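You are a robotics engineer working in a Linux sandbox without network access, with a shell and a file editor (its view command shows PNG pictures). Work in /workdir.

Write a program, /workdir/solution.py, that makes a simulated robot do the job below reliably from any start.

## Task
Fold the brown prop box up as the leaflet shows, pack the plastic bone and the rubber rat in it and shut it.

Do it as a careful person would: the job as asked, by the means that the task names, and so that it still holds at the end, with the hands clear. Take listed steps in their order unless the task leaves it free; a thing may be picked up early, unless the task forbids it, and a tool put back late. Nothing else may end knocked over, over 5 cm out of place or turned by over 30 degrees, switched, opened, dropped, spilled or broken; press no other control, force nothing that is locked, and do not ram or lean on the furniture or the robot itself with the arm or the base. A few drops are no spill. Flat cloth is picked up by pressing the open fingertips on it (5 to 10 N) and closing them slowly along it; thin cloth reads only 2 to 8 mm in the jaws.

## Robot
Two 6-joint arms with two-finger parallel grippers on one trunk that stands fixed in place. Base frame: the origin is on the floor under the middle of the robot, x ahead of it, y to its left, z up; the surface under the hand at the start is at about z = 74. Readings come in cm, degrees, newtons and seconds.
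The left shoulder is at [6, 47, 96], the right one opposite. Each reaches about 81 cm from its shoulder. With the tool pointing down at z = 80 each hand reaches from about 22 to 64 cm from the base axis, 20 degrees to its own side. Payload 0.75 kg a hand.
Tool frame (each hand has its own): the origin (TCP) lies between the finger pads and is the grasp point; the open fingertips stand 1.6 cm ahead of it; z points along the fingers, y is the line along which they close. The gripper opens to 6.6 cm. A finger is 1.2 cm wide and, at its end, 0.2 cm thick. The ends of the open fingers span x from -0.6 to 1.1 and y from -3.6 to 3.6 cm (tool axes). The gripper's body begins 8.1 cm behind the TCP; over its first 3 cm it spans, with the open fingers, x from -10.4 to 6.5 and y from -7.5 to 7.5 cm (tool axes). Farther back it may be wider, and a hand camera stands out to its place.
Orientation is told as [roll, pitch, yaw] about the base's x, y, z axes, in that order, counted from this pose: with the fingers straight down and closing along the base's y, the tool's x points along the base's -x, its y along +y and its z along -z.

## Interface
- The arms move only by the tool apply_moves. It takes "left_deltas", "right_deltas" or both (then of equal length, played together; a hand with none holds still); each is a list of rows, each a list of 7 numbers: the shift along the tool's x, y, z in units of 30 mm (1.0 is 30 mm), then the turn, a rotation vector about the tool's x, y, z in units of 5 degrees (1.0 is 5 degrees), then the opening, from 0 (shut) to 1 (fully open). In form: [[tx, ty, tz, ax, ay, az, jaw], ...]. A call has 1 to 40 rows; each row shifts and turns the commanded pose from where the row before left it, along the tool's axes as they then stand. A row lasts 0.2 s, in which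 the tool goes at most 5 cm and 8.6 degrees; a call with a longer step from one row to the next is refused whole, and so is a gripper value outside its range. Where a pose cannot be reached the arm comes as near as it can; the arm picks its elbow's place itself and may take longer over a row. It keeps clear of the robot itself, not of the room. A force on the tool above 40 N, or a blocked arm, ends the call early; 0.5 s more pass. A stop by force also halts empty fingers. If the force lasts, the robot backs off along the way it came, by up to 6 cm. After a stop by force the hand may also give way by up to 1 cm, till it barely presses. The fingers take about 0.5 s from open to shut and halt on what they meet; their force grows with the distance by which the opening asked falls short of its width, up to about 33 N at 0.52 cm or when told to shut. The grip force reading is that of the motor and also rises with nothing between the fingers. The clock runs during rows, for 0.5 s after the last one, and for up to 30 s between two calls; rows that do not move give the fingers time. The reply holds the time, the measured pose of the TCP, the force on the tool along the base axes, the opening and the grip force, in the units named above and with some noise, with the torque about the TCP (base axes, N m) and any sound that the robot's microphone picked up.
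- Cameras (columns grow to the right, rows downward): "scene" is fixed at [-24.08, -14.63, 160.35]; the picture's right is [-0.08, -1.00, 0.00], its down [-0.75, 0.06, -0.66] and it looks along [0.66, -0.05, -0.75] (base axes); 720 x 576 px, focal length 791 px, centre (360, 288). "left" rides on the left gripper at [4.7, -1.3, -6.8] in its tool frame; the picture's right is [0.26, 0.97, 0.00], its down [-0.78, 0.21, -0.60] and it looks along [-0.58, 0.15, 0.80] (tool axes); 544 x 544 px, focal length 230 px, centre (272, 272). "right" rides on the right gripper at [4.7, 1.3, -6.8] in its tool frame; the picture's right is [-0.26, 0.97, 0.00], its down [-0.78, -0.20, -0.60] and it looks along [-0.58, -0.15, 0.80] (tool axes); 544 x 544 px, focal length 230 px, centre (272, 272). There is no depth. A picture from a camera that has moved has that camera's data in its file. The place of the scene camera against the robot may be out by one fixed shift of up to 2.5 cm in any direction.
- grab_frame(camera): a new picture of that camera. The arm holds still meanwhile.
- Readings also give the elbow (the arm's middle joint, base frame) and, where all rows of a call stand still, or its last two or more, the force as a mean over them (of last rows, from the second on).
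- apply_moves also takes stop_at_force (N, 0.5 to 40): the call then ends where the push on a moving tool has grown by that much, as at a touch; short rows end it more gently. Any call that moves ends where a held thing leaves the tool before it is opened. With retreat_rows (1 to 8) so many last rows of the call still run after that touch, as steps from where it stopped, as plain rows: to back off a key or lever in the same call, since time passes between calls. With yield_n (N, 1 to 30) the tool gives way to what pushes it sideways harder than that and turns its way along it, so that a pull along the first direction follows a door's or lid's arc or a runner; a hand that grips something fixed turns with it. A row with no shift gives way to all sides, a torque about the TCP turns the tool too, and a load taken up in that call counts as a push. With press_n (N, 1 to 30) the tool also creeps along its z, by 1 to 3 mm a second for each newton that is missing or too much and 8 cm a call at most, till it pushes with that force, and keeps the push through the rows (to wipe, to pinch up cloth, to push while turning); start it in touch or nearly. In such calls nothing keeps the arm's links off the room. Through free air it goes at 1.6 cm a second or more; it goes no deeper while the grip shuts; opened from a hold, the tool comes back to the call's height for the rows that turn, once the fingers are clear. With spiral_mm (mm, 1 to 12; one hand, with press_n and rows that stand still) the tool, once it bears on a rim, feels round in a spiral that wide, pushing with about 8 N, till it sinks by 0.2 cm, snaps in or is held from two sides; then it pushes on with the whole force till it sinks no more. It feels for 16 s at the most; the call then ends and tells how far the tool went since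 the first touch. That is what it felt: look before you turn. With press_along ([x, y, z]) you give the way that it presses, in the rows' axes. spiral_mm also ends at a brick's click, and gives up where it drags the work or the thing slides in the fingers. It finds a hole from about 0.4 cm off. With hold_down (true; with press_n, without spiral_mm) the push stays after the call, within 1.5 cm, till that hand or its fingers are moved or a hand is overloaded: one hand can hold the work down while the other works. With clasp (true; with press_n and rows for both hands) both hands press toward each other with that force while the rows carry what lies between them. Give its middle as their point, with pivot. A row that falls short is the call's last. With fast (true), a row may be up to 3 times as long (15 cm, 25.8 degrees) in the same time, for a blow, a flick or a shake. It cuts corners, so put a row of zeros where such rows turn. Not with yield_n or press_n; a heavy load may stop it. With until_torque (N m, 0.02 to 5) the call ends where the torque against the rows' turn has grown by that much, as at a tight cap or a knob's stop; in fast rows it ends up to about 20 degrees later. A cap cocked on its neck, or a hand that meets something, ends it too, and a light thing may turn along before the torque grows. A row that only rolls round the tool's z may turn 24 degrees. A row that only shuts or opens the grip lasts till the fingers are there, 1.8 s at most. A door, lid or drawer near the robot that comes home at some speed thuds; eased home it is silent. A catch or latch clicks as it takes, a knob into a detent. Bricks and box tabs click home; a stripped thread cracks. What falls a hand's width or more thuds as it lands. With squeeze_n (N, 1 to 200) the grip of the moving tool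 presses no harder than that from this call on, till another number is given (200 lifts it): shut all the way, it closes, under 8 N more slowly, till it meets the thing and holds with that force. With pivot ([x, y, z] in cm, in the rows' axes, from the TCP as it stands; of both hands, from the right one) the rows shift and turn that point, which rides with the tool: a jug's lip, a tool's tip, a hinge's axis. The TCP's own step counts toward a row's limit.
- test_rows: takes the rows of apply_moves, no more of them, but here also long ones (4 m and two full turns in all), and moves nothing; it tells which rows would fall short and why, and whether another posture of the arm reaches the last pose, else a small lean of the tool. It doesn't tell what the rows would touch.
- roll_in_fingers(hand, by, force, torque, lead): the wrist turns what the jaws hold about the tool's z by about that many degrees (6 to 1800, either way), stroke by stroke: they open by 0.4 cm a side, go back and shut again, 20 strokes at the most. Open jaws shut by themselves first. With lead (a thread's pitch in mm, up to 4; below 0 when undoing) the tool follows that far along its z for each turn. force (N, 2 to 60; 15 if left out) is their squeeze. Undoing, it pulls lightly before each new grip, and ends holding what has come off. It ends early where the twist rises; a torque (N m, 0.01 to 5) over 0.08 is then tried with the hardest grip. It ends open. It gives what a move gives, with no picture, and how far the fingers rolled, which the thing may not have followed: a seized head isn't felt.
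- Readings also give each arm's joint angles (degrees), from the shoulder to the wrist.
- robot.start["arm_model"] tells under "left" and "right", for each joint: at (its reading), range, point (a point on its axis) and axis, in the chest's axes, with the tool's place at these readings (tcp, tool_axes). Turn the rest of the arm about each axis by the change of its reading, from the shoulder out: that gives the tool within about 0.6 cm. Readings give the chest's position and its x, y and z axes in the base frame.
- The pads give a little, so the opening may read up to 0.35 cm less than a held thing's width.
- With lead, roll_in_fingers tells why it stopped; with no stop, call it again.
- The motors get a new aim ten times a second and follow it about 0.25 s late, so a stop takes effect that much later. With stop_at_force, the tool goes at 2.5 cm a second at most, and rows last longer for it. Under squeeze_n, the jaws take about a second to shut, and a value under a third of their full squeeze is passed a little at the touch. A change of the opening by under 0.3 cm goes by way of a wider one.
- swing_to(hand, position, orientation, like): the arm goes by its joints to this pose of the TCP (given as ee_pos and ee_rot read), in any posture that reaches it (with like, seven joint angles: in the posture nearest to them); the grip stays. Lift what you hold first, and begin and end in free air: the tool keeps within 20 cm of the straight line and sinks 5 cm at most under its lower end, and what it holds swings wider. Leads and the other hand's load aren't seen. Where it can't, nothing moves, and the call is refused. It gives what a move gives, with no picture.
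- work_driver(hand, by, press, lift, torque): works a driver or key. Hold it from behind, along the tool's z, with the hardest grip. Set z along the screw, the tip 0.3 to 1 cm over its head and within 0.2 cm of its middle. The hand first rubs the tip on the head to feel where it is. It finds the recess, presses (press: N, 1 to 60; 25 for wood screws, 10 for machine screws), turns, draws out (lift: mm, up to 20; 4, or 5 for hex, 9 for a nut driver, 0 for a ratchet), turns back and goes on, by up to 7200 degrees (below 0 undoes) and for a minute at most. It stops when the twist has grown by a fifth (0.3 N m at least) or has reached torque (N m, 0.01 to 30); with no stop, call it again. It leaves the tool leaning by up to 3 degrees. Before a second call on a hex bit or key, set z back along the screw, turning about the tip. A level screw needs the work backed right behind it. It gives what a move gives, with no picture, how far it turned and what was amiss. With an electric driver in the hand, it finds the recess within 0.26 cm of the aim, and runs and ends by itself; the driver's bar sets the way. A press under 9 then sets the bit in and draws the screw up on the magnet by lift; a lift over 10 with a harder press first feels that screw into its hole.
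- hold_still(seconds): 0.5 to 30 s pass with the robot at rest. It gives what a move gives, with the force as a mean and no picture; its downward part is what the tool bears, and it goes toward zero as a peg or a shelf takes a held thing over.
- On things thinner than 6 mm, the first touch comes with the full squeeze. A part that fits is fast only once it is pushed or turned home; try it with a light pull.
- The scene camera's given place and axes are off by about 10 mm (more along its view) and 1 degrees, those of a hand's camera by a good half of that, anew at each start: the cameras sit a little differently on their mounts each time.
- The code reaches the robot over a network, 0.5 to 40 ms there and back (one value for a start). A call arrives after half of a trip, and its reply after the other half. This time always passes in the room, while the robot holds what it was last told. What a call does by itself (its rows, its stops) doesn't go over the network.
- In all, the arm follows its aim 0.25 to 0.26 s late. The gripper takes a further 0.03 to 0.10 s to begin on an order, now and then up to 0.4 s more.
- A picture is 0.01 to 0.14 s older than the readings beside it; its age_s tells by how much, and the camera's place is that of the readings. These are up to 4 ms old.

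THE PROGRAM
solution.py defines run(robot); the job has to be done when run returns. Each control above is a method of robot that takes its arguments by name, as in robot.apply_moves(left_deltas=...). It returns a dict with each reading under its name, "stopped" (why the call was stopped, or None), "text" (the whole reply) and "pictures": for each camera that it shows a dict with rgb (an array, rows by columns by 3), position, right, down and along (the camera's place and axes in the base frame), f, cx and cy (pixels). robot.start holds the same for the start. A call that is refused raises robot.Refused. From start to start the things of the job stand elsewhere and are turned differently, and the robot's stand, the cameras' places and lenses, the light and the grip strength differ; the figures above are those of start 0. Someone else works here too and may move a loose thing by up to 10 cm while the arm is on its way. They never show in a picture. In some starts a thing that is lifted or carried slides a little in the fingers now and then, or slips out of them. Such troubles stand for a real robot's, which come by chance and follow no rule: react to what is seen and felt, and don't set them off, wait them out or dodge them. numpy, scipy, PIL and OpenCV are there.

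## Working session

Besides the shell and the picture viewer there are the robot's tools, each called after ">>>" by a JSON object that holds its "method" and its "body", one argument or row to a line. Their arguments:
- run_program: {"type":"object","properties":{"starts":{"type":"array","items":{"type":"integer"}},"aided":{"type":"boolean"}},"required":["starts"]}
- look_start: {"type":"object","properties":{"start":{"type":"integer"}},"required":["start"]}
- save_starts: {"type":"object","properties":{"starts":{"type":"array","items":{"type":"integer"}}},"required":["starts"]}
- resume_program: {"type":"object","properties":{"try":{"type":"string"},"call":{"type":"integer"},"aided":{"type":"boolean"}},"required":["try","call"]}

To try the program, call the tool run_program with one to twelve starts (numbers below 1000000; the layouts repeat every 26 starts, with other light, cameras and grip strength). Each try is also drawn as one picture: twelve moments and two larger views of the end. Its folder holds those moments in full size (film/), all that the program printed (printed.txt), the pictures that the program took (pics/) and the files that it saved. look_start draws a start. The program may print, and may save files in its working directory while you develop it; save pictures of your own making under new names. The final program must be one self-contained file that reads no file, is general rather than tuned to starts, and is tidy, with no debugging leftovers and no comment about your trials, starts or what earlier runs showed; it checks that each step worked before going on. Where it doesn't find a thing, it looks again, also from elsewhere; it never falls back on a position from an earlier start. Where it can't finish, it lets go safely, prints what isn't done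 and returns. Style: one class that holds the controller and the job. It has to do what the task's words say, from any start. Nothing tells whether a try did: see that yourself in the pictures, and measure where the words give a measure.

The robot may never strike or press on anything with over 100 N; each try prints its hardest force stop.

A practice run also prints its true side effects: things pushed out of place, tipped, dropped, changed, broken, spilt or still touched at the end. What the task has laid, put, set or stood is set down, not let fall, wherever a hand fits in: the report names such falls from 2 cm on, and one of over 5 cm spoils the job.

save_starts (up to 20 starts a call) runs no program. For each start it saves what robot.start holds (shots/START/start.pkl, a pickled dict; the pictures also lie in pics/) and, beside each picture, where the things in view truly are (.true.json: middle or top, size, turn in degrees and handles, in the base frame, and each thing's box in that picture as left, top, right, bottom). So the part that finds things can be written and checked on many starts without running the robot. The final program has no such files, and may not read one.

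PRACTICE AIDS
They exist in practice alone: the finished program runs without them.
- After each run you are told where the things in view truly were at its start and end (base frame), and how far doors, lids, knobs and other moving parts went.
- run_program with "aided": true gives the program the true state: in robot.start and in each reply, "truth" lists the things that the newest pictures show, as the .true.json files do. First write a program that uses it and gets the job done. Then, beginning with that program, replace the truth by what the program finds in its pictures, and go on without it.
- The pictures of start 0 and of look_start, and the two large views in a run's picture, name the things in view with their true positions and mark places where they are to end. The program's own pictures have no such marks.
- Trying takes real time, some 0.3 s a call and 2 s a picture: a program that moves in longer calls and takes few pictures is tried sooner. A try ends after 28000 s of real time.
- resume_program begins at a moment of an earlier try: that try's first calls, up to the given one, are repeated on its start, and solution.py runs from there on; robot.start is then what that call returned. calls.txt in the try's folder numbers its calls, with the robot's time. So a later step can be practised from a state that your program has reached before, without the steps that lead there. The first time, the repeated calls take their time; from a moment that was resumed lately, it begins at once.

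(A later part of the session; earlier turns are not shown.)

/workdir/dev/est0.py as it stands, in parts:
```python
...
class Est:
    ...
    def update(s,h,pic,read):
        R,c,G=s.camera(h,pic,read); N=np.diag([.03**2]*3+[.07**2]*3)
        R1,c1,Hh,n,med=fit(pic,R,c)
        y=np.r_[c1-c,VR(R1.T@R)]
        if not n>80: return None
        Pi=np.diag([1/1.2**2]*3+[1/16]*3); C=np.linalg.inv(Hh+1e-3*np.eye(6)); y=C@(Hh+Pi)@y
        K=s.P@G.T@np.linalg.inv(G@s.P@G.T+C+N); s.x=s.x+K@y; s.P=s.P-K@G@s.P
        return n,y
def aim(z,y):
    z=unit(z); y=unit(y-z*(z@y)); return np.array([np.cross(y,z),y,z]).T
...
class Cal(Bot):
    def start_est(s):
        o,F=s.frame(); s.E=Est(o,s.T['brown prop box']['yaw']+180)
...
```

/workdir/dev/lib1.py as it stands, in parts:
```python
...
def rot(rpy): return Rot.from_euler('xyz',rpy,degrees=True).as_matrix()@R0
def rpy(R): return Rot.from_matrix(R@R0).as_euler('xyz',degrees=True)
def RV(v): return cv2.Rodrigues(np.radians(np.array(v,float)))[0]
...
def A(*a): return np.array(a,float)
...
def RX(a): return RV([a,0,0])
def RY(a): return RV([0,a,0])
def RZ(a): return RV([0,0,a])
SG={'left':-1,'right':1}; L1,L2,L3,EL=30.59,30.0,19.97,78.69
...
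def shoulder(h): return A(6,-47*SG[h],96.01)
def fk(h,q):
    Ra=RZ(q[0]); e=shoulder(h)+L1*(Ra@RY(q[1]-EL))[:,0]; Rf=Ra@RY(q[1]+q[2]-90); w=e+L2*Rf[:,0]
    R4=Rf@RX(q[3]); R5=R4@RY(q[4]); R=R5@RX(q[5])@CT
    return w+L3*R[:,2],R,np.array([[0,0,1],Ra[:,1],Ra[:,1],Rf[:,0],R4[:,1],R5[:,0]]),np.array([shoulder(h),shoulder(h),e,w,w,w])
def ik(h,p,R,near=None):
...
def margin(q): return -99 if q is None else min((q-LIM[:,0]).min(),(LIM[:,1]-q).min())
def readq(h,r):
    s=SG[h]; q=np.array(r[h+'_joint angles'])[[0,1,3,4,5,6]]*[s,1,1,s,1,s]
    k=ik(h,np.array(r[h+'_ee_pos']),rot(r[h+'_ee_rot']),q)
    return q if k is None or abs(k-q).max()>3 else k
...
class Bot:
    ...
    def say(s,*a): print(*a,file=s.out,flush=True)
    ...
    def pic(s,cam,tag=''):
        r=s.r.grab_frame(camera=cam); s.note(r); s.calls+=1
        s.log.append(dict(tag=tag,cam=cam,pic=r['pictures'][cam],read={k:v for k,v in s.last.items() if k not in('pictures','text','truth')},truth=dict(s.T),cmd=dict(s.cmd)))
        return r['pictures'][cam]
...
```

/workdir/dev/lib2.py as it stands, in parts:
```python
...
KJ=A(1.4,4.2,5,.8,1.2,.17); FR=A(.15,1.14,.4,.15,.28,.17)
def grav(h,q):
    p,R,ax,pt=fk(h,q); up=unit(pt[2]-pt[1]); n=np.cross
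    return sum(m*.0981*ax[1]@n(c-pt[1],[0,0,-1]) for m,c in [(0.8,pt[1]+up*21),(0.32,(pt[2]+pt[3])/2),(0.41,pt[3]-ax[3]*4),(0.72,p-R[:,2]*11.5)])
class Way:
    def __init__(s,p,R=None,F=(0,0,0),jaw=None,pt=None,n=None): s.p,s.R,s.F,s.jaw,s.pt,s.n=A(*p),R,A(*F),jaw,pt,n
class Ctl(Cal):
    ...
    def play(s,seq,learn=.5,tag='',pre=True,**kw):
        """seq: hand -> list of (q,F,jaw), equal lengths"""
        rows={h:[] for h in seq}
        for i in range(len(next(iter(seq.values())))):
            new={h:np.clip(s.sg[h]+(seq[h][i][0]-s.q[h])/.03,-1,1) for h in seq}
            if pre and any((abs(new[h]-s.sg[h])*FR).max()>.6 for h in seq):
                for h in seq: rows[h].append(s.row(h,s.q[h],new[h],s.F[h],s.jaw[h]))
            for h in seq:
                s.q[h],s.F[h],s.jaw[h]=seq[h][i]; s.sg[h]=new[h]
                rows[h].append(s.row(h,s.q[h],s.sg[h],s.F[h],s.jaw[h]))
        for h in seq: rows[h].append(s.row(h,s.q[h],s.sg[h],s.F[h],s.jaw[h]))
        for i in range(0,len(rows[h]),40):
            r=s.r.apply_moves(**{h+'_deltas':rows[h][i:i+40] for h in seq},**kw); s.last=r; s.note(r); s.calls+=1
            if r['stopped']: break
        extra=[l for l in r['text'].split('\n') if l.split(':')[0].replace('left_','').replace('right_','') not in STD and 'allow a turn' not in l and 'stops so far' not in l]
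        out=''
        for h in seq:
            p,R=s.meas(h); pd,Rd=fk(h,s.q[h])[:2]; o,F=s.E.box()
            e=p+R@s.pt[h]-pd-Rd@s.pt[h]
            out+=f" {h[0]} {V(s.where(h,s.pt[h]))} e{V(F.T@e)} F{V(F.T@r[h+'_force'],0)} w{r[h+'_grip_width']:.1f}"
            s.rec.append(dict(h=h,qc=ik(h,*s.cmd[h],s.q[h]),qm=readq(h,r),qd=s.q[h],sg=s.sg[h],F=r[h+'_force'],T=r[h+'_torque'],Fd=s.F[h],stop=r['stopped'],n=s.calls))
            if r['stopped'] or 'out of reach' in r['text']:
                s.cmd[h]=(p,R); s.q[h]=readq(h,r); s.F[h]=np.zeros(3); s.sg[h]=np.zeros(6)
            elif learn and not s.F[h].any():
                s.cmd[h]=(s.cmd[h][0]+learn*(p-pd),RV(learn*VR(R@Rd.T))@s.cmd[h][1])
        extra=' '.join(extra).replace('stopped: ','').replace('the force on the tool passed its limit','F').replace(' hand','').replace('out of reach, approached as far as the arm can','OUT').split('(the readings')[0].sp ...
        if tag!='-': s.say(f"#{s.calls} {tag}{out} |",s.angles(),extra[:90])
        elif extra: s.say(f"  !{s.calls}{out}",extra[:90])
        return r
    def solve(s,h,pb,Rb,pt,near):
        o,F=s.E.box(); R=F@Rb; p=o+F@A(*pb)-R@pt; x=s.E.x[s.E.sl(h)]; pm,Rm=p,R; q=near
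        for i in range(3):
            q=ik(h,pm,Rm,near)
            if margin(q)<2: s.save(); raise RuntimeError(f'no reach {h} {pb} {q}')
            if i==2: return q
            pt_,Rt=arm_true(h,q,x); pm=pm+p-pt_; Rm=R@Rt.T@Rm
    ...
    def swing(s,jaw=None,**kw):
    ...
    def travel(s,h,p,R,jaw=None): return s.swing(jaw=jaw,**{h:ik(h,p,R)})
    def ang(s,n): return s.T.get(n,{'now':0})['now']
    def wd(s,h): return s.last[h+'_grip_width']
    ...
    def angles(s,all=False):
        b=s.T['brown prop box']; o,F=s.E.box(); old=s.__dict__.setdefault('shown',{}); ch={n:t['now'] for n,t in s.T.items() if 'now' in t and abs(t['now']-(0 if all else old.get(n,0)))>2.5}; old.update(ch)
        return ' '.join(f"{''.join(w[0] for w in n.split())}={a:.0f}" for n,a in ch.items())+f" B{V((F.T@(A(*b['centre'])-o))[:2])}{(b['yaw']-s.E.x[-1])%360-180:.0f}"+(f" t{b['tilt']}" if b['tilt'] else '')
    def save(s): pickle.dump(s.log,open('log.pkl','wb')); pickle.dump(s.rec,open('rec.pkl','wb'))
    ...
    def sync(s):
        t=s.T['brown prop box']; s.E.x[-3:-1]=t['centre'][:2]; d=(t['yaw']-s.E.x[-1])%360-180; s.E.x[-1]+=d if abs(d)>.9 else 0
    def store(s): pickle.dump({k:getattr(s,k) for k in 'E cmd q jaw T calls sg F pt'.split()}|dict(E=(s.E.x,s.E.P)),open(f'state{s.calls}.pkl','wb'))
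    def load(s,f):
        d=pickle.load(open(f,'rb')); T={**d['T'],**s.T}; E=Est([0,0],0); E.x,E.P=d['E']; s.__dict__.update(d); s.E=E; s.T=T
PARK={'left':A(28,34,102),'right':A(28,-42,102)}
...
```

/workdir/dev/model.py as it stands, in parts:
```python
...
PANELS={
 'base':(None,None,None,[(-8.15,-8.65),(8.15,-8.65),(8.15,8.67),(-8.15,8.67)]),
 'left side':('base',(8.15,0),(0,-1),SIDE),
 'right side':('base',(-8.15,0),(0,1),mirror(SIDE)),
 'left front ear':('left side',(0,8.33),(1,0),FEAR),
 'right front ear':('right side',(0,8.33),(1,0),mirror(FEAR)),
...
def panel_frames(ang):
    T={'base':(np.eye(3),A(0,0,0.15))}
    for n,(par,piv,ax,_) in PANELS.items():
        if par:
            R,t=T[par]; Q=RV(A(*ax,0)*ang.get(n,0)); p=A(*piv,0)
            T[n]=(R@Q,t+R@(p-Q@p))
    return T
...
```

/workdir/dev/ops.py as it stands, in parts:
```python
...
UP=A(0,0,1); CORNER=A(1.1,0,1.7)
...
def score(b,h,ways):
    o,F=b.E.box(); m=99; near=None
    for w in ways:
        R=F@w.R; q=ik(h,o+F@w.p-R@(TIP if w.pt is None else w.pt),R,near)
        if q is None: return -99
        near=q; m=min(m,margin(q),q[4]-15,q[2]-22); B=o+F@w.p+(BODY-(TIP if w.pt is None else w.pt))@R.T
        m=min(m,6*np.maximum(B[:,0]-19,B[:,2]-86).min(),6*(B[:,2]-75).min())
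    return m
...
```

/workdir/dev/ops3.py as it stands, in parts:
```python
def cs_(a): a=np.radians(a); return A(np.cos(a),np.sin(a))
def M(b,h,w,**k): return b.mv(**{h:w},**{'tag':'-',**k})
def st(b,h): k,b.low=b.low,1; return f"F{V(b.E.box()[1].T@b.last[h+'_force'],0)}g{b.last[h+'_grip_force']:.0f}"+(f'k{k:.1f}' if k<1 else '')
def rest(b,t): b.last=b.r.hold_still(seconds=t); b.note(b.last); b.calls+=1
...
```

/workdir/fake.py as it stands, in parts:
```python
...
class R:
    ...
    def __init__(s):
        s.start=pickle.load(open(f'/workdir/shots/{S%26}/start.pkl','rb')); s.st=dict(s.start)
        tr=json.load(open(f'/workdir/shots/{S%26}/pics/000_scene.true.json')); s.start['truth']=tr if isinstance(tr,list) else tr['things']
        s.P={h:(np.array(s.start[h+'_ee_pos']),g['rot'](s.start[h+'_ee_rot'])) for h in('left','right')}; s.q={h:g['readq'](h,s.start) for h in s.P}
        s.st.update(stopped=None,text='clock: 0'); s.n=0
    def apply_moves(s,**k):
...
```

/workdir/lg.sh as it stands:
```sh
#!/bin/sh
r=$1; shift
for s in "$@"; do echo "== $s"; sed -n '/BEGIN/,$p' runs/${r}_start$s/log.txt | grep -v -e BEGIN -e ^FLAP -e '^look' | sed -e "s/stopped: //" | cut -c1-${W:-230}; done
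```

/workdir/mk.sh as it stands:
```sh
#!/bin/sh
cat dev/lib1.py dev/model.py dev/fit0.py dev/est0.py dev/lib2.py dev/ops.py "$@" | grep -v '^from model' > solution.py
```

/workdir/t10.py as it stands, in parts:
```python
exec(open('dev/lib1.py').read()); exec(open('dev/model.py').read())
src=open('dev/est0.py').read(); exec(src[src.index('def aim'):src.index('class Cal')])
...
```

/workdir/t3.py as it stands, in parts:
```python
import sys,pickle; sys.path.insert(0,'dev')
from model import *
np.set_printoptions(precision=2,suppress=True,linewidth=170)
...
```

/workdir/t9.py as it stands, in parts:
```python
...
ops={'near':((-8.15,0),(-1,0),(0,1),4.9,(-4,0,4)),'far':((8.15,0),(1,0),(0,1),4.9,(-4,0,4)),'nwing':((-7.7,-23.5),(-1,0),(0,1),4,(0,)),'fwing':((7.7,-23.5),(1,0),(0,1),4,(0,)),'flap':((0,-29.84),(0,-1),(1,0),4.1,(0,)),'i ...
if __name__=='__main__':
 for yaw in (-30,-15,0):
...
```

```bash
cd /workdir && grep grab runs/020_start15/calls.txt | tr '\n' ';'; cat > dev/ops4.py <<'E'
def ear_way(sx,sy,rho,th,flip,lam,l=4.8,roll=4.5):
    S=A(sx,sy,1); H=A(8.15,8.33,0); D=lambda e:A(*cs_(90+e),0); P=H+rho*D(th)
    def way(e,z=.2,F=0,n=None,extra=0):
        d,nn=D(e),D(e+90); a=(P-H)@d; h=(P-H)@nn+.15
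        ll=min(l,a+np.sqrt(max(0,6.1**2-h*h))); v=(ll-a)*d-h*nn; dl=np.arctan2(ll-a,max(h,.01))
        dl=np.clip(dl,-.7,.7)*np.clip((th-e-8)/30,0,1); c=-nn*np.cos(dl)+d*np.sin(dl)
        w=np.clip(h/np.cos(dl)+.6*abs(np.tan(dl))+extra,0,6.59); az=np.degrees(np.arctan2(c[1],c[0]))
        c,lf,up=(RZ(az)@RY(-max(roll,np.degrees(.3/max(w,1.5))))@RX(lam)).T*S
        return Way(S*P+UP*(z+.6*abs(lf[2]))+c*w/2,aim(-up,c*flip),F=(0,0,-F),jaw=w/6.59,pt=A(.25,0,1.65),n=n)
    return way
def ear(b,h,sx,sy,nm,end,rho,th,e1,F=12,hold=0,**k):
    b.sync(); name=f'{nm} {end} ear'; e0=b.ang(name); As=np.linspace(e0,e1,13)
    sc,w=max([(min(12,score(b,h,[w(e0,8)]+[w(a) for a in As[::3]]))-abs(lam)*.1,w) for fl in(1,-1) for lam in (0,10,-10,20,-20) for w in [ear_way(sx,sy,rho,th,fl,lam,**k)]],key=lambda x:x[0])
    b.swing(**{h:w(e0,9,extra=1.5)},tag='-'); b.pic(h); b.sync(); out=f'ear {name} {sc:.0f} from {e0:.0f}:'
    M(b,h,[w(e0,6,extra=1.5),w(e0,1.2,extra=1.5)]); M(b,h,[w(e0,F=3,n=3,extra=1.5),w(e0,F=F,n=3,extra=1.5)])
    for part in np.array_split(As,4):
        M(b,h,[w(a,F=F) for a in part],squeeze_n=25,learn=0); out+=f" {part[-1]:.0f}:{b.ang(name):.0f}/{b.ang(nm+' side'):.0f}{st(b,h)}w{b.wd(h)-b.jaw[h]*6.59:.2f}{b.angles().split(' B')[1]}"
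    if hold: rest(b,hold)
    r=.6*(e1-14)
    M(b,h,[w(a,F=F*.7) for a in np.linspace(e1,r,5)]+[w(r,F=F/2,extra=1,n=2)],learn=0); M(b,h,[w(r,1,n=4,extra=1),w(r,8,extra=1)])
    b.say(f'#{b.calls}',out,'->',b.ang(name),b.angles())
E
cat > dev/e17.py <<'E'
def run(robot):
    b=Ctl(robot); b.load('/workdir/runs/020_start15/state107.pkl'); b.say('BEGIN'); b.cap=42
    try:
        for sx,nm,sy,n in ((1,'left',-1,'back'),(-1,'right',-1,'back'),(-1,'right',1,'front'),(1,'left',1,'front')):
            for rho,th,e1,hold in ((5,78,72,0),(5,120,115,0),(5,152,146,5)):
                ear(b,'right',sx,sy,nm,n,rho,th,e1,hold=hold)
    except RuntimeError as e: b.say(e)
    b.travel('right',PARK['right'],rot([0,0,0])); b.pic('scene'); b.store(); b.save()
E
./mk.sh dev/ops3.py dev/ops4.py dev/e17.py
```

```text
3 5.2 s grab_frame;5 7.7 s grab_frame;7 10.2 s grab_frame;9 13.5 s grab_frame;11 16.2 s grab_frame;13 18.9 s grab_frame;15 24.3 s grab_frame;21 38.8 s grab_frame;67 203.3 s grab_frame;107 336.6 s grab_frame;109 338.6 s grab_frame;119 365.3 s grab_frame;129 394.4 s grab_frame;139 420.9 s grab_frame;149 449.0 s grab_frame;
```

>>> {"method": "resume_program", "body": {
  "try": "020_start15",
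  "call": 107,
  "aided": true
}}

```text
start 15: the program ran to its end; ended at 485 s after 64 calls; force stops 1, the hardest at 41 N; side effects: none; picture: runs/021_start15/film.png
truly, at the start (base frame, cm): brown prop box middle [40.5, -20.6, 74.1], turned 171.0 degrees; plastic bone middle [35.2, 7.5, 75.2], turned -18.0 degrees; brown prop box inside top [40.4, -20.7, 74.3], turned 171.0 degrees; rubber rat middle [54.8, 8.9, 75.3], turned -136.0 degrees; brown prop box right side middle [30.0, -18.8, 74.1], turned to 0.0 degrees (shut 90.0, open 0.0); brown prop box right front ear middle [31.8, -7.7, 74.1], turned to -0.0 degrees (shut 90.0, open 0.0); brown prop box front wall middle [42.3, -9.6, 74.1], turned to -0.0 degrees (shut 90.0, open 0.0); brown prop box wall top middle [42.7, -6.8, 74.1], turned to -0.0 degrees (shut 90.0, open 0.0); brown prop box right back ear middle [28.2, -29.8, 74.1], turned to 0.0 degrees (shut 90.0, open 0.0); brown prop box inner wall middle [43.2, -4.1, 74.1], turned to 0.0 degrees (shut 90.0, open 0.0); brown prop box back wall middle [38.6, -31.5, 74.1], turned to -0.0 degrees (shut 90.0, open 0.0); brown prop box left side middle [50.9, -22.3, 74.1], turned to 0.0 degrees (shut 90.0, open 0.0); brown prop box left front ear middle [52.8, -11.2, 74.1], turned to -0.0 degrees (shut 90.0, open 0.0); brown prop box left back ear middle [49.1, -33.2, 74.1], turned to 0.0 degrees (shut 90.0, open 0.0); brown prop box right lid wing middle [27.4, -40.8, 74.1], turned to 0.0 degrees (shut 90.0, open 0.0); brown prop box lid middle [36.9, -42.0, 74.1], turned to 0.0 degrees (shut 90.0, open 0.0)
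truly, at the end (base frame, cm): brown prop box middle [49.0, -13.4, 74.2], turned 106.0 degrees; plastic bone middle [36.4, 9.0, 75.2], turned 3.0 degrees; brown prop box inside top [48.9, -13.5, 74.3], turned 106.0 degrees; rubber rat middle [54.8, 9.0, 75.3], turned -135.0 degrees; brown prop box left lid wing middle [30.4, -28.7, 74.5], turned to 1.3 degrees (shut 90.0, open 0.0); brown prop box left back ear middle [41.3, -25.9, 76.2], turned to 25.9 degrees (shut 90.0, open 0.0); brown prop box lid flap middle [18.4, -22.1, 74.6], turned to -0.4 degrees (shut 90.0, open 0.0); brown prop box lid middle [28.1, -19.3, 74.5], turned to -1.8 degrees (shut 90.0, open 0.0); brown prop box back wall middle [38.3, -16.5, 74.3], turned to 2.7 degrees (shut 90.0, open 0.0); brown prop box left side middle [51.8, -23.4, 75.2], turned to 24.4 degrees (shut 90.0, open 0.0); brown prop box right lid wing middle [25.2, -10.2, 74.5], turned to 1.4 degrees (shut 90.0, open 0.0); brown prop box right back ear middle [35.7, -6.8, 75.8], turned to 8.3 degrees (shut 90.0, open 0.0)
truly, parts that move: brown prop box right side turns from 90 (shut) to 0 (open) degrees: 0 at the start, 0 to 144.5 on the way, 33.3 at the end; brown prop box right front ear turns from 90 (shut) to 0 (open) degrees: -0 at the start, -18.9 to 0.4 on the way, -3.6 at the end; brown prop box front wall turns from 90 (shut) to 0 (open) degrees: -0 at the start, -0 to 0.9 on the way, 0.1 at the end; brown prop box wall top turns from 90 (shut) to 0 (open) degrees: -0 at the start, -0.1 to -0 on the way, -0.1 at the end; brown prop box right back ear turns from 90 (shut) to 0 (open) degrees: 0 at the start, -19.2 to 54.9 on the way, 8.3 at the end; brown prop box inner wall turns from 90 (shut) to 0 (open)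 degrees: 0 at the start, -0.1 to 0 on the way, -0.1 at the end; brown prop box back wall turns from 90 (shut) to 0 (open) degrees: -0 at the start, -0 to 17.3 on the way, 2.7 at the end; brown prop box left side turns from 90 (shut) to 0 (open) degrees: 0 at the start, 0 to 143.4 on the way, 24.4 at the end
```

```bash
cd /workdir && W=330 ./lg.sh 021 15 | grep -v OUT | head -30
```

```text
== 15
#117 ear left back ear 12 from -3: 16:10/79F(9,3,0)g0w-0.07(-0.7,0.3)1 34:25/82F(0,-6,10)g0w-0.08(-0.9,0.5)1 53:46/80F(-7,-14,19)g0w-0.07(-0.7,0.3)1 72:62/82F(-6,-15,22)g0w0.34(-0.6,0.7)1 -> 32.2 lbe=32 B(-1.2,0.9)2
#127 ear left back ear 12 from 32: 53:32/85F(-9,-11,19)g0w-0.12(-0.4,0.8)3 74:32/85F(-10,-14,19)g0w-0.16(-0.2,0.6)3 94:32/85F(-12,-16,21)g0w-0.10(-0.2,0.4)3 115:32/85F(-5,-9,20)g0w-0.05(0.1,0.6)2 -> 32.1  B(-0.2,0.9)3
#138 ear left back ear 12 from 32: 61:35/6F(8,3,2)g0w0.11(0.3,5.6)-35 t6 89:30/5F(-6,-11,21)g1w0.05(4.7,7.1)-59 t5 118:29/3F(-7,-10,18)g0w-0.01(7.8,8.0)-74 t3 146:29/2F(-10,-12,22)g0w-0.16(7.7,7.7)-74 t3 -> 23.4 ls=22 lbe=23 B(7.3,8.0)-73
#148 ear right back ear 12 from -6: 13:9/81F(-7,2,2)g0w0.01(0.4,0.1)0 33:17/82F(-1,-3,6)g0w-0.01(1.3,0.8)-1 52:36/80F(10,-17,21)g0w-0.06(1.4,0.9)-3 72:55/78F(8,-16,17)g18w0.29(0.8,1.5)0 -> 26.2 rbe=26 B(1.2,1.7)-1
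#158 ear right back ear 12 from 26: 48:-1/12F(-12,12,3)g1w0.05(2.6,2.5)12 71:3/13F(12,-16,20)g0w-0.09(2.4,2.3)13 93:9/16F(15,-18,20)g0k0.9w-0.16(2.4,2.2)13 115:9/25F(-4,6,9)g0k0.3w0.00(2.1,2.2)13 -> 8.0 rs=32 rfe=-4 B(3.0,1.1)7
#169 ear right back ear 10 from 8: 42:8/32F(-9,19,1)g1k0.3w-0.18(-0.2,0.0)2 77:8/32F(-6,13,2)g0w-0.22(-0.2,-0.1)2 112:8/33F(8,-13,19)g0w-0.09(-0.2,-0.1)2 146:8/33F(8,-11,8)g0k0.3w-0.05(-0.7,0.3)4 -> 8.3  B(-0.7,0.2)3
no reach right [-6.11 11.    9.26] None
#170  r (21.5,-28.1,25.7) e(0.0,-0.2,-0.4) F(-1,11,3) w6.6 |  B(0.0,0.0)0 
```

```bash
cd /workdir && cat > rep.py <<'E'
"""local physics replica with the robot's interface"""
import numpy as np, mujoco as mj, cv2, sys, os, pickle
src=lambda f:open('/workdir/dev/'+f).read()
exec(src('lib1.py').split('STD=')[0]); exec(src('model.py'))
KJ=A(1.4,4.2,5,.8,1.2,.17); FR=A(.15,1.14,.4,.15,.28,.17)
exec('def grav'+src('lib2.py').split('def grav')[1].split('class Way')[0])
S=lambda v:' '.join(f'{x:.6g}' for x in np.ravel(v)); Q=lambda R:S(Rot.from_matrix(R).as_quat()[[3,0,1,2]])
HL={n:(16.5 if 'side' in n or n in('front wall','back wall') else 4.5 if 'ear' in n else 14 if n=='lid flap' else 15.3) for n in PANELS if n!='base'}
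FING=np.array([(.25+sx*(.6+.39*min(s,6)),y,1.65-s) for sx in(-1,1) for s in(0,6,9.7) for y in(.07*min(s,6),.25+.42*min(s,6))])
GB=[((0,0,-9.6),(2,7.5,1.5)),((-6,0,-12.7),(4.4,2.5,2.5)),((4.8,0,-8.7),(1.7,2,1.7)),((0,0,-15),(2.5,3,4))]
def xml(kc,mu,items):
    assets='';
    def body(n):
        nonlocal assets
        par,piv,ax,poly=PANELS[n]; k=n.replace(' ','_')
        if n=='inner wall': poly=[p for p in poly if abs(p[0])>7]
        assets+=f'<mesh name="{k}" vertex="{S(np.array([(x,y,z) for x,y in poly for z in(-.15,.15)])/100)}"/>'
        j='<freejoint/>' if not par else f'<joint name="{k}" pos="{S(A(*piv,0)/100)} " axis="{S([*ax,0])}" stiffness="{kc*HL[n]*.573}" damping="{kc*HL[n]*.01}" armature="2e-5"/>'
        g=f'<geom name="{k}" type="mesh" mesh="{k}" density="150" friction="{mu[0]}" contype="1" conaffinity="7"/>' if par else f'<geom name="base" type="box" size=".0815 .0866 .0015" density="150" friction="{mu[0]}" contype="1" conaffinity="7"/>'
        return f'<body name="{k}">{j}{g}'+''.join(body(c) for c in PANELS if PANELS[c][0]==n)+'</body>'
    box=body('base'); arms=act=eq=''
    for s in(1,-1): assets+=f'<mesh name="f{s}" vertex="{S(FING*[1,s,1]/100)}"/>'
    for h in SG:
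        J=lambda i,ax:f'<joint name="{h}{i}" axis="{ax}" armature="{[.2,.5,.5,.05,.05,.01][i]}" damping="{KJ[i]*57.3*.1}" frictionloss="{(FR[i]+.1*(i==1))*KJ[i]}" solimpfriction=".999 .9999 .001" solreffriction=".005 1"/><inertial pos="0 0 0" mass=".3" diaginertia=".001 .001 .001"/>'
        ct=f'contype="{2 if h=="left" else 8}" conaffinity="{9 if h=="left" else 3}" priority="2" friction="{mu[1]}"'
        fs=''.join(f'<body gravcomp="1"><joint name="{h}f{s}" type="slide" axis="0 {s} 0" armature=".3" damping="60" range="0 .034"/><geom name="{h[0]}F{s}" type="mesh" mesh="f{s}" mass=".03" {ct}/></body>' for s in(1,-1))
        gb=''.join(f'<geom name="{h[0]}B{i}" type="box" pos="{S(A(*p)/100)}" size="{S(A(*z)/100)}" mass=".05" {ct}/>' for i,(p,z) in enumerate(GB))
        B=lambda p='0 0 0',q='1 0 0 0':f'<body gravcomp="1" pos="{p}" quat="{q}">'
        arms+=B(S(shoulder(h)/100))+J(0,'0 0 1')+B()+J(1,'0 1 0')+B(S(RY(-EL)[:,0]*L1/100),Q(RY(-90)))+J(2,'0 1 0')+B(S([L2/100,0,0]))+J(3,'1 0 0')+B()+J(4,'0 1 0')+B()+J(5,'1 0 0')+B(S([L3/100,0,0]),Q(CT))+gb+fs+'</body>'*7
        act+=''.join(f'<position joint="{h}{i}" kp="{KJ[i]*57.3}"/>' for i in range(6))+f'<position joint="{h}f1" kp="25000" forcerange="-66 66" forcelimited="true"/>'
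        eq+=f'<joint joint1="{h}f1" joint2="{h}f-1" solimp=".99 .999 .001" solref=".005 1"/>'
    return f'''<mujoco><option timestep=".002" integrator="implicitfast" cone="elliptic" impratio="10"/><compiler angle="radian"/><default><geom solref=".005 1" solimp=".98 .999 .001"/></default><asset>{assets}</asset>
<worldbody><geom name="table" type="plane" pos="0 0 .74" size="2 2 1" friction=".3" priority="1" contype="15" conaffinity="15"/>{arms}{box}</worldbody><equality>{eq}</equality><actuator>{act}</actuator></mujoco>'''
class Rep:
    class Refused(Exception): pass
    def __init__(s,pose=(42,-21,0),ang={},kc=.055,mu=(.4,.55),seed=0,err=0):
        s.m=m=mj.MjModel.from_xml_string(xml(kc,mu,0)); s.d=d=mj.MjData(m); s.rng=np.random.default_rng(seed); s.names=list(HL)
        s.ad=np.array([m.joint(n.replace(' ','_')).qposadr[0] for n in s.names]); s.b0=m.body('base').jntadr[0]; a=m.jnt_qposadr[s.b0]; s.ba=a
        d.qpos[a:a+7]=[pose[0]/100,pose[1]/100,.7415,np.cos(np.radians(pose[2])/2),0,0,np.sin(np.radians(pose[2])/2)]
        s.rest=A(*[max([v for k,v in ang.items() if n.endswith(k)],default=0) for n in s.names]); d.qpos[s.ad]=np.radians(s.rest); s.latched=False
        s.P={};s.q={};s.jaw={};s.sq={h:33 for h in SG}; s.off={h:s.rng.normal(size=6)*err*A(.1,.1,.1,.3,.3,.5) for h in SG}; s.err=s.rng.normal(size=3)*err*A(.08,.08,.3)
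        for i,h in enumerate(SG):
            s.P[h]=(A(28,-38*SG[h],102),rot([0,0,0])); s.q[h]=ik(h,*s.P[h]); d.qpos[8*i:8*i+6]=np.radians(s.q[h]); d.qpos[8*i+6:8*i+8]=.033; s.jaw[h]=1; s.aim(h,s.q[h],1)
        s.film=[]; s.con={}; s.run(.3); s.start=s.reply()
    def aim(s,h,q,j):
        i=list(SG).index(h); s.d.ctrl[7*i:7*i+6]=np.radians(q+s.off[h]+[0,.39+.22*(grav(h,q)-6.5),.05,0,0,0]); s.d.ctrl[7*i+6]=j*.033; s.m.actuator_forcerange[7*i+6]=[-2*s.sq[h],66]
    def run(s,t):
        for k in range(int(round(t/.02))):
            th=np.degrees(s.d.qpos[s.ad]); s.rest=np.clip(s.rest,np.maximum(th-14-.4*np.maximum(0,th-14),th-80),th+np.maximum(20,.3*s.rest))
            s.rest+=.02*.017*(th-s.rest)*(th-s.rest>8+.3*th)
            a=dict(zip(s.names,th))
            if a['front wall']>84 and a['front wall']+a['wall top']+a['inner wall']>264: s.latched=True
            if s.latched: s.rest[[s.names.index(n) for n in('front wall','wall top','inner wall')]]=90
            s.m.qpos_spring[s.ad]=np.radians(s.rest); mj.mj_step(s.m,s.d,10)
        f=np.zeros(6); tot={}
        for i,c in enumerate(s.d.contact):
            n=sorted([s.m.geom(c.geom1).name,s.m.geom(c.geom2).name],key=lambda x:x[1] not in 'FB')
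            if 'table' in n and n[0][1] not in 'FB': continue
            mj.mj_contactForce(s.m,s.d,i,f); k='/'.join(x if x[1] in 'FB' else ''.join(w[0] for w in x.split('_')) for x in n); tot[k]=tot.get(k,0)+f[0]
        for k,v in tot.items(): s.con[k]=max(s.con.get(k,0),v)
    def touched(s):
        c,s.con=s.con,{}; return ' '.join(f'{k}:{v:.0f}' for k,v in c.items() if v>.5)
    def force(s,h):
        i=list(SG).index(h); q=np.degrees(s.d.qpos[8*i:8*i+6]); p,R,ax,pt=fk(h,q)
        return q-s.off[h],-np.linalg.solve(np.hstack([np.cross(ax,(p-pt)/100),ax]),s.d.actuator_force[7*i:7*i+6])
    def reply(s,stop=None):
        r=dict(clock=s.d.time,stopped=stop,text='clock: 0'+(f'\n{stop}' if stop else '')+('\nsound: click' if s.latched and not s.__dict__.get('told') else ''),pictures={c:None for c in('left','right','scene')}); s.told=s.latched
        for i,h in enumerate(SG):
            q,F=s.force(h); p,R=fk(h,q)[:2]; k=q*[SG[h],1,1,SG[h],1,SG[h]]
            r.update({h+'_ee_pos':p,h+'_ee_rot':rpy(R),h+'_force':F[:3],h+'_torque':F[3:],h+'_grip_width':s.d.qpos[8*i+6]*200,h+'_grip_force':max(0,-s.d.actuator_force[7*i+6]/2),h+'_joint angles':[k[0],k[1],0,*k[2:]]})
        R=s.d.body('base').xmat.reshape(3,3)
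        r['truth']=[dict(name='brown prop box',centre=s.d.body('base').xpos*100+[*s.err[:2],0],yaw=np.degrees(np.arctan2(R[1,0],R[0,0]))+180+s.err[2],tilt=round(np.degrees(np.arccos(min(1,R[2,2])))))]+[dict(name=n,now=round(np.degrees(s.d.qpos[a]),1)) for n,a in zip(s.names,s.ad)]
        return r
    def apply_moves(s,squeeze_n=None,**k):
        hs=[h for h in SG if h+'_deltas' in k]; stop=None
        for h in hs:
            if squeeze_n: s.sq[h]=min(33,squeeze_n)
        for i in range(len(k[hs[0]+'_deltas'])):
            old={h:(s.q[h],s.jaw[h]) for h in hs}
            for h in hs:
                r=np.array(k[h+'_deltas'][i]); assert np.linalg.norm(r[:3])*3<=5 and np.linalg.norm(r[3:6])*5<=8.6 and 0<=r[6]<=1,r
                p,R=s.P[h]; s.P[h]=(p+R@r[:3]*3,R@RV(r[3:6]*5)); q=ik(h,*s.P[h],s.q[h]); s.jaw[h]=r[6]
                if margin(q)<0: stop='out of reach'
                else: s.q[h]=q
            for t in(.2,.4,.6,.8,1):
                for h in hs: s.aim(h,old[h][0]+(s.q[h]-old[h][0])*t,old[h][1]+(s.jaw[h]-old[h][1])*t)
                s.run(.04)
            if any(np.linalg.norm(s.force(h)[1][:3])>42 for h in hs): stop=f'F stop row {i}'
            if stop:
                for h in hs: s.q[h]=s.force(h)[0]; s.P[h]=fk(h,s.q[h])[:2]; s.aim(h,s.q[h],s.jaw[h])
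                break
        s.run(.5); s.snap(); return s.reply(stop)
    def hold_still(s,seconds): s.run(seconds); return s.reply()
    def grab_frame(s,camera): return s.reply()
    def snap(s):
        out=[]
        for g in range(1,s.m.ngeom):
            if s.m.geom_type[g]==7: i=s.m.geom_dataid[g]; v=s.m.mesh_vert[s.m.mesh_vertadr[i]:][:s.m.mesh_vertnum[i]]
            else: v=s.m.geom_size[g]*np.array([(x,y,z) for x in(-1,1) for y in(-1,1) for z in(-1,1)])
            out.append((s.m.geom(g).name,(v@s.d.geom_xmat[g].reshape(3,3).T+s.d.geom_xpos[g])*100))
        s.film.append(out)
    def show(s,idx,pose,views=((0,90),(90,0)),ctr=(0,0,4),sc=9,size=(260,260),f='/workdir/v/a.png'):
        rows=[]
        for az,el in views:
            row=[]; Vv=(RZ(pose[2]+az)@RY(-el)); o=A(pose[0],pose[1],74)+RZ(pose[2])@ctr
            for i in idx:
                im=np.full((size[1],size[0],3),255,np.uint8)
                for n,v in sorted(s.film[i],key=lambda x:(x[1]@Vv[:,0]).mean()):
                    P=(v-o)@Vv; hull=cv2.convexHull(((P[:,1:]*[sc,-sc]+A(*size)/2)*16).astype(np.int32)); col=(200,60,0) if n[:2]=='lF' else (0,0,220) if n[:2]=='rF' else (170,170,170) if n[1]=='B' else (0,140,0) if 'ear' in n or 'wing' in n else (0,0,0)
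                    cv2.polylines(im,[hull],True,col,1,cv2.LINE_AA,4)
                cv2.putText(im,str(i+1),(3,14),0,.5,(0,0,0)); im[:,-1]=im[-1]=128; row.append(im)
            rows.append(np.hstack(row))
        cv2.imwrite(f,np.vstack(rows))
def load(*fs):
    g={'__name__':'x'}; os.makedirs('/tmp/rep_start0',exist_ok=True); os.chdir('/tmp/rep_start0')
    exec(compile('\n'.join(src(f+'.py').replace('from model import *','') for f in('lib1','model','fit0','est0','lib2','ops')+fs),'all','exec'),g); return g
def ctl(g,r,verbose=True):
    b=g['Ctl'](r); b.start_est(); b.say=lambda *a:print(*a,'{'+r.touched()+'}') if verbose else 0; return b
E
cat > r1.py <<'E'
from rep import *; import time
g=load('ops3','ops4','e15'); r=Rep((42,-21,-9)); b=ctl(g,r); t=time.time()
g['wall'](b,1,'left',0); print(time.time()-t,r.d.time)
r=Rep((42,-21,-9),{'side':85}); b=ctl(g,r)
g['sweep'](b,'right',1,-1,'left back ear')
r=Rep((42,-21,-9),{'side':85}); b=ctl(g,r); b.cap=42
for rho,th,e1,hold in ((5,78,72,0),(5,120,115,0)): g['ear'](b,'right',1,-1,'left','back',rho,th,e1,hold=hold)
E
python3 r1.py 2>&1 | cut -c1-420
```

```text
FLAP (8.15, 0) [8.15 0.   0.  ] [-0. -1.  0.] 10 -1 13 {}
  !1 r (-9.3,-18.0,26.7) e(-19.7,-18.0,17.7) F(11,7,3) w6.6 F stop row 0 {}
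  !3 r (-8.7,-17.5,26.0) e(-19.3,-17.5,24.8) F(7,4,-1) w6.6 F stop row 1 {}
  !4 r (-8.0,-16.9,25.4) e(-18.6,-16.9,25.3) F(6,4,-1) w6.6 F stop row 1 {}
  !5 r (-7.2,-16.2,24.5) e(-17.4,-16.2,24.4) F(6,4,-1) w6.5 F stop row 1 {}
  !6 r (-6.7,-15.7,23.9) e(-16.0,-15.7,21.9) F(5,3,-1) w4.1 F stop row 1 {}
  !7 r (-5.1,-14.1,21.8) e(-15.8,-14.1,17.8) F(4,4,-1) w4.1 F stop row 2 {}
  !8 r (-4.4,-13.5,21.1) e(-15.1,-13.5,19.9) F(4,3,-1) w6.6 F stop row 1 {}
  !9 r (-3.8,-13.0,20.5) e(-14.4,-13.0,20.4) F(4,3,0) w6.6 F stop row 1 {}
  !10 r (-3.0,-12.3,19.5) e(-13.2,-12.3,19.4) F(4,3,0) w6.5 F stop row 1 {}
  !11 r (-2.5,-11.8,18.9) e(-11.9,-11.8,16.9) F(3,2,0) w4.1 F stop row 1 {}
  !12 r (-1.1,-10.2,16.5) e(-11.7,-10.2,12.5) F(1,2,0) w4.1 F stop row 2 {}
  !13 r (-0.3,-9.6,15.9) e(-10.9,-9.6,14.6) F(3,2,1) w6.6 F stop row 1 {}
  !14 r (0.3,-9.0,15.1) e(-10.3,-9.0,15.1) F(2,2,1) w6.6 F stop row 1 {}
  !15 r (1.0,-8.4,14.1) e(-9.2,-8.4,14.0) F(3,2,1) w6.5 F stop row 1 {}
  !16 r (1.5,-7.9,13.4) e(-7.8,-7.9,11.4) F(1,1,1) w4.1 F stop row 1 {}
  !17 r (5.1,-3.8,5.7) e(-5.6,-3.8,1.7) F(-1,-1,2) w4.1 F stop row 6 {}
  !18 r (5.7,-3.5,5.5) e(-5.0,-3.5,4.2) F(1,1,4) w6.6 F stop row 1 {}
  !19 r (6.1,-3.0,4.9) e(-4.5,-3.0,4.9) F(2,1,4) w6.6 F stop row 1 {}
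  !20 r (6.4,-2.7,4.2) e(-3.8,-2.7,4.1) F(2,1,4) w6.5 F stop row 1 {}
  !21 r (6.5,-2.5,3.7) e(-2.8,-2.5,1.7) F(0,-1,4) w4.1 F stop row 1 {}
  !22 r (8.3,-0.3,1.7) e(-2.3,-0.3,-2.3) F(-3,-3,5) w4.1 F stop row 6 {rF1/b:27}
  !23 r (7.9,-1.2,2.4) e(-2.8,-1.2,1.2) F(0,0,6) w6.6 F stop row 1 {rF1/b:15}
  !24 r (8.1,-1.2,2.3) e(-2.6,-1.2,2.2) F(0,-1,6) w6.6 F stop row 1 {rF1/b:2}
  !25 r (8.2,-1.1,2.1) e(-2.0,-1.1,2.0) F(0,-1,6) w6.5 F stop row 1 {rF1/b:4}
  !26 r (8.2,-1.1,1.7) e(-1.2,-1.1,-0.3) F(-1,-2,6) w4.1 F stop row 1 {}
  !27 r (9.8,-0.2,2.5) e(-0.8,-0.2,-1.5) F(-1,-1,6) w6.6 F stop row 11 {rF1/b:25}
lift left side [0 w0.8,-1.6 -0 d0.0F(5,3,-1)g0k0.3] [-0 w0.8,-1.6 -0 d0.0F(3,2,0)g0k0.3] [-0 w0.8,-1.6 -0 d0.0F(1,1,1)g0k0.3] [0 w0.8,-1.6 -0 d0.0F(0,-1,4)g0k0.3] [0 w0.8,-1.6 -0 d-0.0F(-1,-2,6)g0k0.3] {}
5.024260520935059 27.899999999995416
  !1 r (-9.7,-18.2,26.2) e(-18.4,-12.4,16.6) F(11,7,1) w6.6 F stop row 0 {}
  !3 r (-9.0,-17.7,25.6) e(-17.6,-11.9,23.8) F(7,4,-1) w6.6 F stop row 1 {}
  !4 r (-6.3,-15.9,21.9) e(-14.9,-10.1,21.2) F(5,3,-1) w6.6 F stop row 4 {}
  !5 r (-5.6,-15.4,21.2) e(-13.2,-8.6,20.5) F(4,3,-1) w6.6 F stop row 1 {}
  !6 r (-4.0,-14.4,18.7) e(-9.8,-8.0,17.9) F(4,2,-1) w6.5 F stop row 2 {}
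  !7 r (-1.8,-12.5,14.3) e(-7.2,-7.6,13.7) F(2,2,-1) w4.8 F stop row 4 {}
  !8 r (-1.3,-12.0,13.6) e(-7.7,-5.2,12.9) F(1,2,0) w2.1 F stop row 1 {}
  !9 r (-0.6,-11.5,12.8) e(-7.3,-4.7,4.3) F(2,1,0) w5.8 F stop row 1 {}
#9 sweep left back ear 22 30:-0F(4,3,-1)g0(0.0,0.0)-0 90:-0F(4,2,-1)g0(0.0,0.0)-0 140:-0F(2,2,-1)g0(0.0,0.0)-0 -> -0.0  B(0.0,0.0)-0 {}
  !1 r (-9.8,-18.3,25.8) e(-15.8,-7.0,16.6) F(11,6,0) w6.6 F stop row 0 {}
  !3 r (-7.0,-17.0,22.4) e(-12.9,-5.8,21.0) F(6,3,-1) w6.6 F stop row 3 {}
  !4 r (-4.5,-15.9,18.5) e(-10.5,-4.7,18.0) F(4,2,-1) w6.6 F stop row 4 {}
  !5 r (-3.9,-15.6,17.6) e(-9.0,-4.4,17.2) F(3,2,-1) w6.6 F stop row 1 {}
  !6 r (-3.3,-15.3,16.6) e(-7.7,-4.4,16.3) F(3,2,-1) w5.3 F stop row 1 {}
  !7 r (-2.8,-15.0,15.7) e(-6.6,-4.7,15.4) F(3,2,-1) w3.8 F stop row 1 {}
  !8 r (-2.3,-14.6,14.8) e(-5.7,-5.0,14.5) F(2,2,-1) w2.2 F stop row 1 {}
  !9 r (-1.9,-14.3,13.9) e(-6.6,-3.0,13.5) F(2,2,-1) w0.7 F stop row 1 {}
  !10 r (-1.3,-14.0,13.1) e(-6.0,-2.7,4.9) F(2,1,0) w5.0 F stop row 1 {}
#10 ear left back ear 12 from -0: 18:-0/85F(3,2,-1)g0w1.25(0.0,0.0)-0 36:-0/85F(3,2,-1)g0w1.46(0.0,0.0)-0 54:-0/85F(3,2,-1)g0w1.58(0.0,0.0)-0 72:-0/85F(2,2,-1)g0w1.49(0.0,0.0)-0 -> -0.0  B(0.0,0.0)-0 {}
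  !11 r (0.2,-13.0,13.0) e(-6.1,-5.0,3.7) F(7,5,1) w6.6 F stop row 0 {}
  !13 r (0.8,-12.5,12.4) e(-5.5,-4.6,11.0) F(2,1,1) w6.6 F stop row 1 {}
  !14 r (1.4,-12.1,11.5) e(-5.0,-4.1,11.0) F(1,1,0) w6.6 F stop row 1 {}
  !15 r (1.8,-11.7,10.5) e(-3.6,-3.0,10.1) F(1,1,1) w6.6 F stop row 1 {}
  !16 r (2.1,-11.4,9.5) e(-1.9,-2.8,9.1) F(0,0,1) w6.5 F stop row 1 {}
  !17 r (2.4,-10.8,7.6) e(-1.3,-3.5,7.3) F(0,0,2) w5.4 F stop row 2 {}
  !18 r (2.5,-10.5,7.1) e(-1.2,-4.4,6.8) F(-1,0,2) w3.0 F stop row 1 {}
  !19 r (2.6,-10.3,6.8) e(-1.4,-1.3,6.3) F(-1,0,3) w0.6 F stop row 1 {}
  !20 r (2.8,-10.0,6.0) e(-1.1,-1.1,-2.3) F(-1,0,2) w6.3 F stop row 1 {}
#20 ear left back ear 12 from -0: 29:-0/85F(1,1,1)g0w0.09(0.0,0.0)-0 58:-0/85F(0,0,1)g0w0.95(0.0,0.0)-0 86:-0/85F(0,0,2)g0w2.27(0.0,0.0)-0 115:-0/85F(-1,0,2)g0w2.40(0.0,0.0)-0 -> -0.0  B(0.0,0.0)-0 {}
```

```bash
cd /workdir && sed -i 's/return q-s.off\[h\],-np.linalg.solve(np.hstack(\[np.cross(ax,(p-pt)\/100),ax\]),s.d.actuator_force\[7\*i:7\*i+6\])/return q-s.off[h],np.linalg.solve(np.hstack([np.cross(ax,(p-pt)\/100),ax]),s.d.qfrc_constraint[8*i:8*i+6])/; s/KJ\[i\]\*57.3\*.1}/KJ[i]*57.3*.07}/' rep.py && python3 r1.py 2>&1 | cut -c1-480 | head -20
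```

```text
FLAP (8.15, 0) [8.15 0.   0.  ] [-0. -1.  0.] 10 -1 13 {}
#20 lift left side [-0 w-0.4,-1.7 17 d-0.4F(3,-1,24)g0k0.3] [17 w-0.9,-1.2 63 d-0.4F(3,0,25)g10k0.4] [30 w-1.5,-1.5 83 d-0.2F(3,0,24)g4k0.5] shut 126 d-0.4F(-1,0,28)g6 -> ls=74 B(-0.6,-0.1)1 {rF1/b:36 rF-1/t:6 rF-1/ls:42 rF1/ls:20 b/lfe:5 b/lbe:5 lfe/fw:3 lbe/bw:4}
#28 fold left side -4.5 73.6: 98:101F(15,18,3)g2k0.9d0.2z0.1 128:115F(4,0,28)g1d-0.8z0.1 153:116F(4,3,7)g1d-1.8z0.1 ->  B(-2.6,-0.2)2 {rF1/b:18 rF-1/ls:10 b/lfe:2 b/lbe:2 lfe/fw:1 lbe/bw:1}
#36 fold left side -4.6 74.6: 99:102F(13,17,3)g2d0.2z0.1 128:116F(4,0,28)g1d-0.8z0.1 153:110F(3,3,7)g0d-2.5z0.1 ->  B(-3.1,-0.3)2 {rF1/b:21 rF-1/ls:12 lfe/fw:1 lbe/bw:1 b/lfe:2 b/lbe:2}
17.215230226516724 113.09999999991781
  !7 r (5.7,-6.0,1.0) e(0.3,-1.2,0.3) F(-1,-1,4) w3.8 F stop row 5 {rF1/b:25 rF-1/lbe:18 lbe/l:8 lbe/bw:23 rF1/ls:8 lfe/fw:2}
#9 sweep left back ear 22 30:15F(19,12,4)g2(0.0,0.0)-0 90:31F(-1,-5,28)g6(2.2,3.8)-30 140:14F(-1,-1,4)g0(9.7,5.1)-72 -> 13.9  B(11.8,3.7)-86 {rF-1/lbe:4 rF1/ls:6 rF1/b:13 lbe/bw:3}
#10 ear left back ear 12 from -0: 18:19/88F(17,9,1)g0w0.01(-0.3,0.2)0 36:37/88F(16,9,1)g0w0.01(-0.2,0.2)1 54:56/88F(-17,-14,25)g1w0.01(-0.1,0.1)1 72:72/91F(-18,-16,26)g12w0.19(0.0,0.1)1 -> 35.9 ls=85 lbe=36 B(-0.5,0.6)1 {rF-1/lbe:16 rF1/bw:21 rF1/lbe:12 lbe/bw:4}
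#20 ear left back ear 12 from 36: 56:52/85F(-20,-13,24)g0w0.01(-0.1,0.6)1 75:72/84F(-20,-14,24)g0w0.01(-0.1,0.5)1 95:94/83F(-20,-15,25)g1w0.01(0.0,0.4)1 115:115/84F(-22,-16,25)g5w0.08(0.0,0.3)1 -> 62.0 lbe=62 B(0.0,0.5)2 {rF-1/lbe:9 rF1/b:17 rF1/lbe:5}
```

```bash
cd /workdir && sed -i "s/if n=='inner wall': poly=/if 'ear' in n: poly=[(np.sign(x)*max(abs(x),8.5),y) for x,y in poly]\n        if n=='inner wall': poly=/" rep.py && cat > dev/ops4.py <<'E'
def grid(n):
    P=np.array(PANELS[n][3]); G=np.mgrid[P[:,0].min():P[:,0].max():.15,P[:,1].min():P[:,1].max():.15].reshape(2,-1).T
    G=G[[cv2.pointPolygonTest(P.astype(np.float32),tuple(map(float,g)),False)>=0 for g in G]]
    G=np.vstack([G]+[np.linspace(P[i-1],P[i],60) for i in range(len(P))]); return np.vstack([np.c_[G,0*G[:,0]+z] for z in(-.15,.15)])
GRID={n:grid(n) for n in PANELS}
def cloud(names,ang):
    T=panel_frames(ang); return np.vstack([GRID[n]@T[n][0].T+T[n][1] for n in names])
def touch(P,c,up,pts):
    Q=(pts-P)@np.array([np.cross(up,c),c,up]).T; out=np.maximum(-Q[:,2],abs(Q[:,0])-.6-.39*Q[:,2]).clip(0,None)
    return (Q[:,1]-.07*Q[:,2]-4*out).max()
def ear_way(sx,sy,nm,rho,th,flip,lam,D,roll=4.5):
    S=A(sx,sy,1); P=A(8.15,8.33,0)+rho*A(*cs_(90+th),0); D=np.array(D)
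    def way(e,z=.2,F=0,n=None,extra=0):
        az=e+np.interp(e,D[:,0],D[:,1]); w=5
        for i in range(2):
            c,lf,up=(RZ(az)@RY(-max(roll,np.degrees(.25/max(w,2))))@RX(-lam)).T*S
            w=touch(S*P+UP*(.3+.6*abs(lf[2])),c,up,cloud([nm],{nm:e,nm.split()[0]+' side':88}))
        w=np.clip(w+extra,0,6.59)
        return Way(S*P+UP*(z+.6*abs(lf[2]))+c*w/2,aim(-up,c*flip),F=(0,0,-F),jaw=w/6.59,pt=A(.25,0,1.65),n=n)
    return way
STG=[dict(rho=4.8,th=80,D=[(0,25),(70,8)],lam=(0,10,-10,20)),dict(rho=4.6,th=152,D=[(33,22),(60,32),(100,25),(145,5)],lam=(20,10,27))]
def ear(b,h,sx,sy,F=9,hold=5,stg=STG,ends=(74,148),marks=3):
    b.sync(); nm='left' if sx>0 else 'right'; name=f"{nm} {'front' if sy>0 else 'back'} ear"; e0=b.ang(name); X=3
    plans=[]
    for fl in(1,-1):
        p=[]
        for g,(a,c) in zip(stg,((0,ends[0]),(33,ends[1]))):
            p.append(max([(min(10,score(b,h,[w(a,6,extra=X)]+[w(x) for x in np.linspace(a,c,5)]))-i*.5,w) for i,lam in enumerate(g['lam']) for w in [ear_way(sx,sy,name,g['rho'],g['th'],fl,lam,g['D'])]],key=lambda x:x[0]))
        plans.append((min(x[0] for x in p),[x[1] for x in p]))
    sc,ws=max(plans,key=lambda x:x[0]); w=ws[0]
    b.swing(**{h:w(e0,9,extra=X)},tag='-'); b.pic(h); b.sync(); out=f'ear {name} {sc:.0f}'
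    M(b,h,[w(e0,6,extra=X),w(e0,1.2,extra=X)])
    for w,e1 in zip(ws,ends):
        e0=b.ang(name); out+=f' | {e0:.0f}'
        M(b,h,[w(e0,1.2,extra=X),w(e0,F=3,n=3,extra=X),w(e0,F=F,n=3,extra=X)])
        for part in np.array_split(np.linspace(e0,e1,int((e1-e0)/6)),marks):
            M(b,h,[w(a,F=F) for a in part],squeeze_n=15,learn=0); out+=f" {part[-1]:.0f}:{b.ang(name):.0f}/{b.ang(nm+' side'):.0f}{st(b,h)[-7:].split(')')[-1]}{b.angles().split(' B')[1]}"
        if hold and e1>100: rest(b,hold)
        r=.6*(e1-14)-4
        M(b,h,[w(a,F=F*.7) for a in np.linspace(e1,r,5)]+[w(r,F=F/2,extra=1,n=2),w(r,1.2,n=3,extra=1)],learn=0); b.sync()
    M(b,h,w(r,8,extra=1))
    b.say(f'#{b.calls}',out,'->',b.ang(name),b.angles())
E
cat > r1.py <<'E'
from rep import *; import time
g=load('ops3','ops4'); pose=(41,-24,-5)
r=Rep(pose,{'side':85},err=1); b=ctl(g,r); b.cap=40
for sx,sy in((1,-1),(-1,-1),(-1,1),(1,1)): g['ear'](b,'right',sx,sy)
r.show([3,4,6,8,10,11],pose,ctr=(6,-8,4),sc=12,size=(220,260))
E
python3 r1.py 2>&1 | cut -c1-480 | head -20
```

```text
#15 ear left back ear 10 | 0 21:23/88g0(0.0,0.0)-0 47:50/90g1(0.2,0.0)-0 74:76/91g0(0.3,0.0)-0 | 38 70:67/86g0(0.1,0.1)0 109:101/86g0(0.3,0.3)0 148:137/84g3(0.5,0.5)-1 -> 80.4 lbe=80 B(0.0,0.0)-1 {rF-1/lbe:6 rF1/b:14 rF1/bw:12 rF1/ls:1 rF1/lbe:4}
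#30 ear right back ear 10 | 0 20:22/88g0(0.0,0.0)-1 47:49/90g1(-0.1,-0.1)-1 74:77/90g1(-0.2,-0.1)-0 | 39 71:67/86g0(0.0,0.1)-0 109:102/86g1(0.0,0.1)-0 148:138/84g4(-0.3,0.4)0 -> 81.0 rbe=81 B(0.0,0.0)0 {rF-1/rbe:6 rF1/b:14 rF1/bw:7 rF1/rbe:5}
#45 ear right front ear 10 | -0 20:20/88g0(0.0,0.0)0 47:49/89g1(0.0,0.0)0 74:77/90g1(0.0,0.0)0 | 38 71:69/86g0(0.0,-0.1)-0 109:103/85g1(-0.1,-0.4)-0 148:137/83g4(-0.5,-0.7)-1 -> 80.6 rfe=81 B(0.0,0.0)-0 {rF-1/b:12 rF-1/fw:8 rF1/rfe:6 rF-1/rfe:6}
#60 ear left front ear 10 | 1 21:21/88g0(0.0,0.0)0 47:47/89g0(0.0,0.0)0 74:71/90g0(0.0,-0.1)0 | 35 68:69/88g0(0.1,0.0)0 108:101/86g1(0.1,0.0)0 148:136/84g5(0.4,-0.3)1 -> 79.6 lfe=80 B(0.0,0.0)1 {rF1/lfe:8 rF-1/b:12 rF-1/fw:9 rF-1/lfe:8}
```

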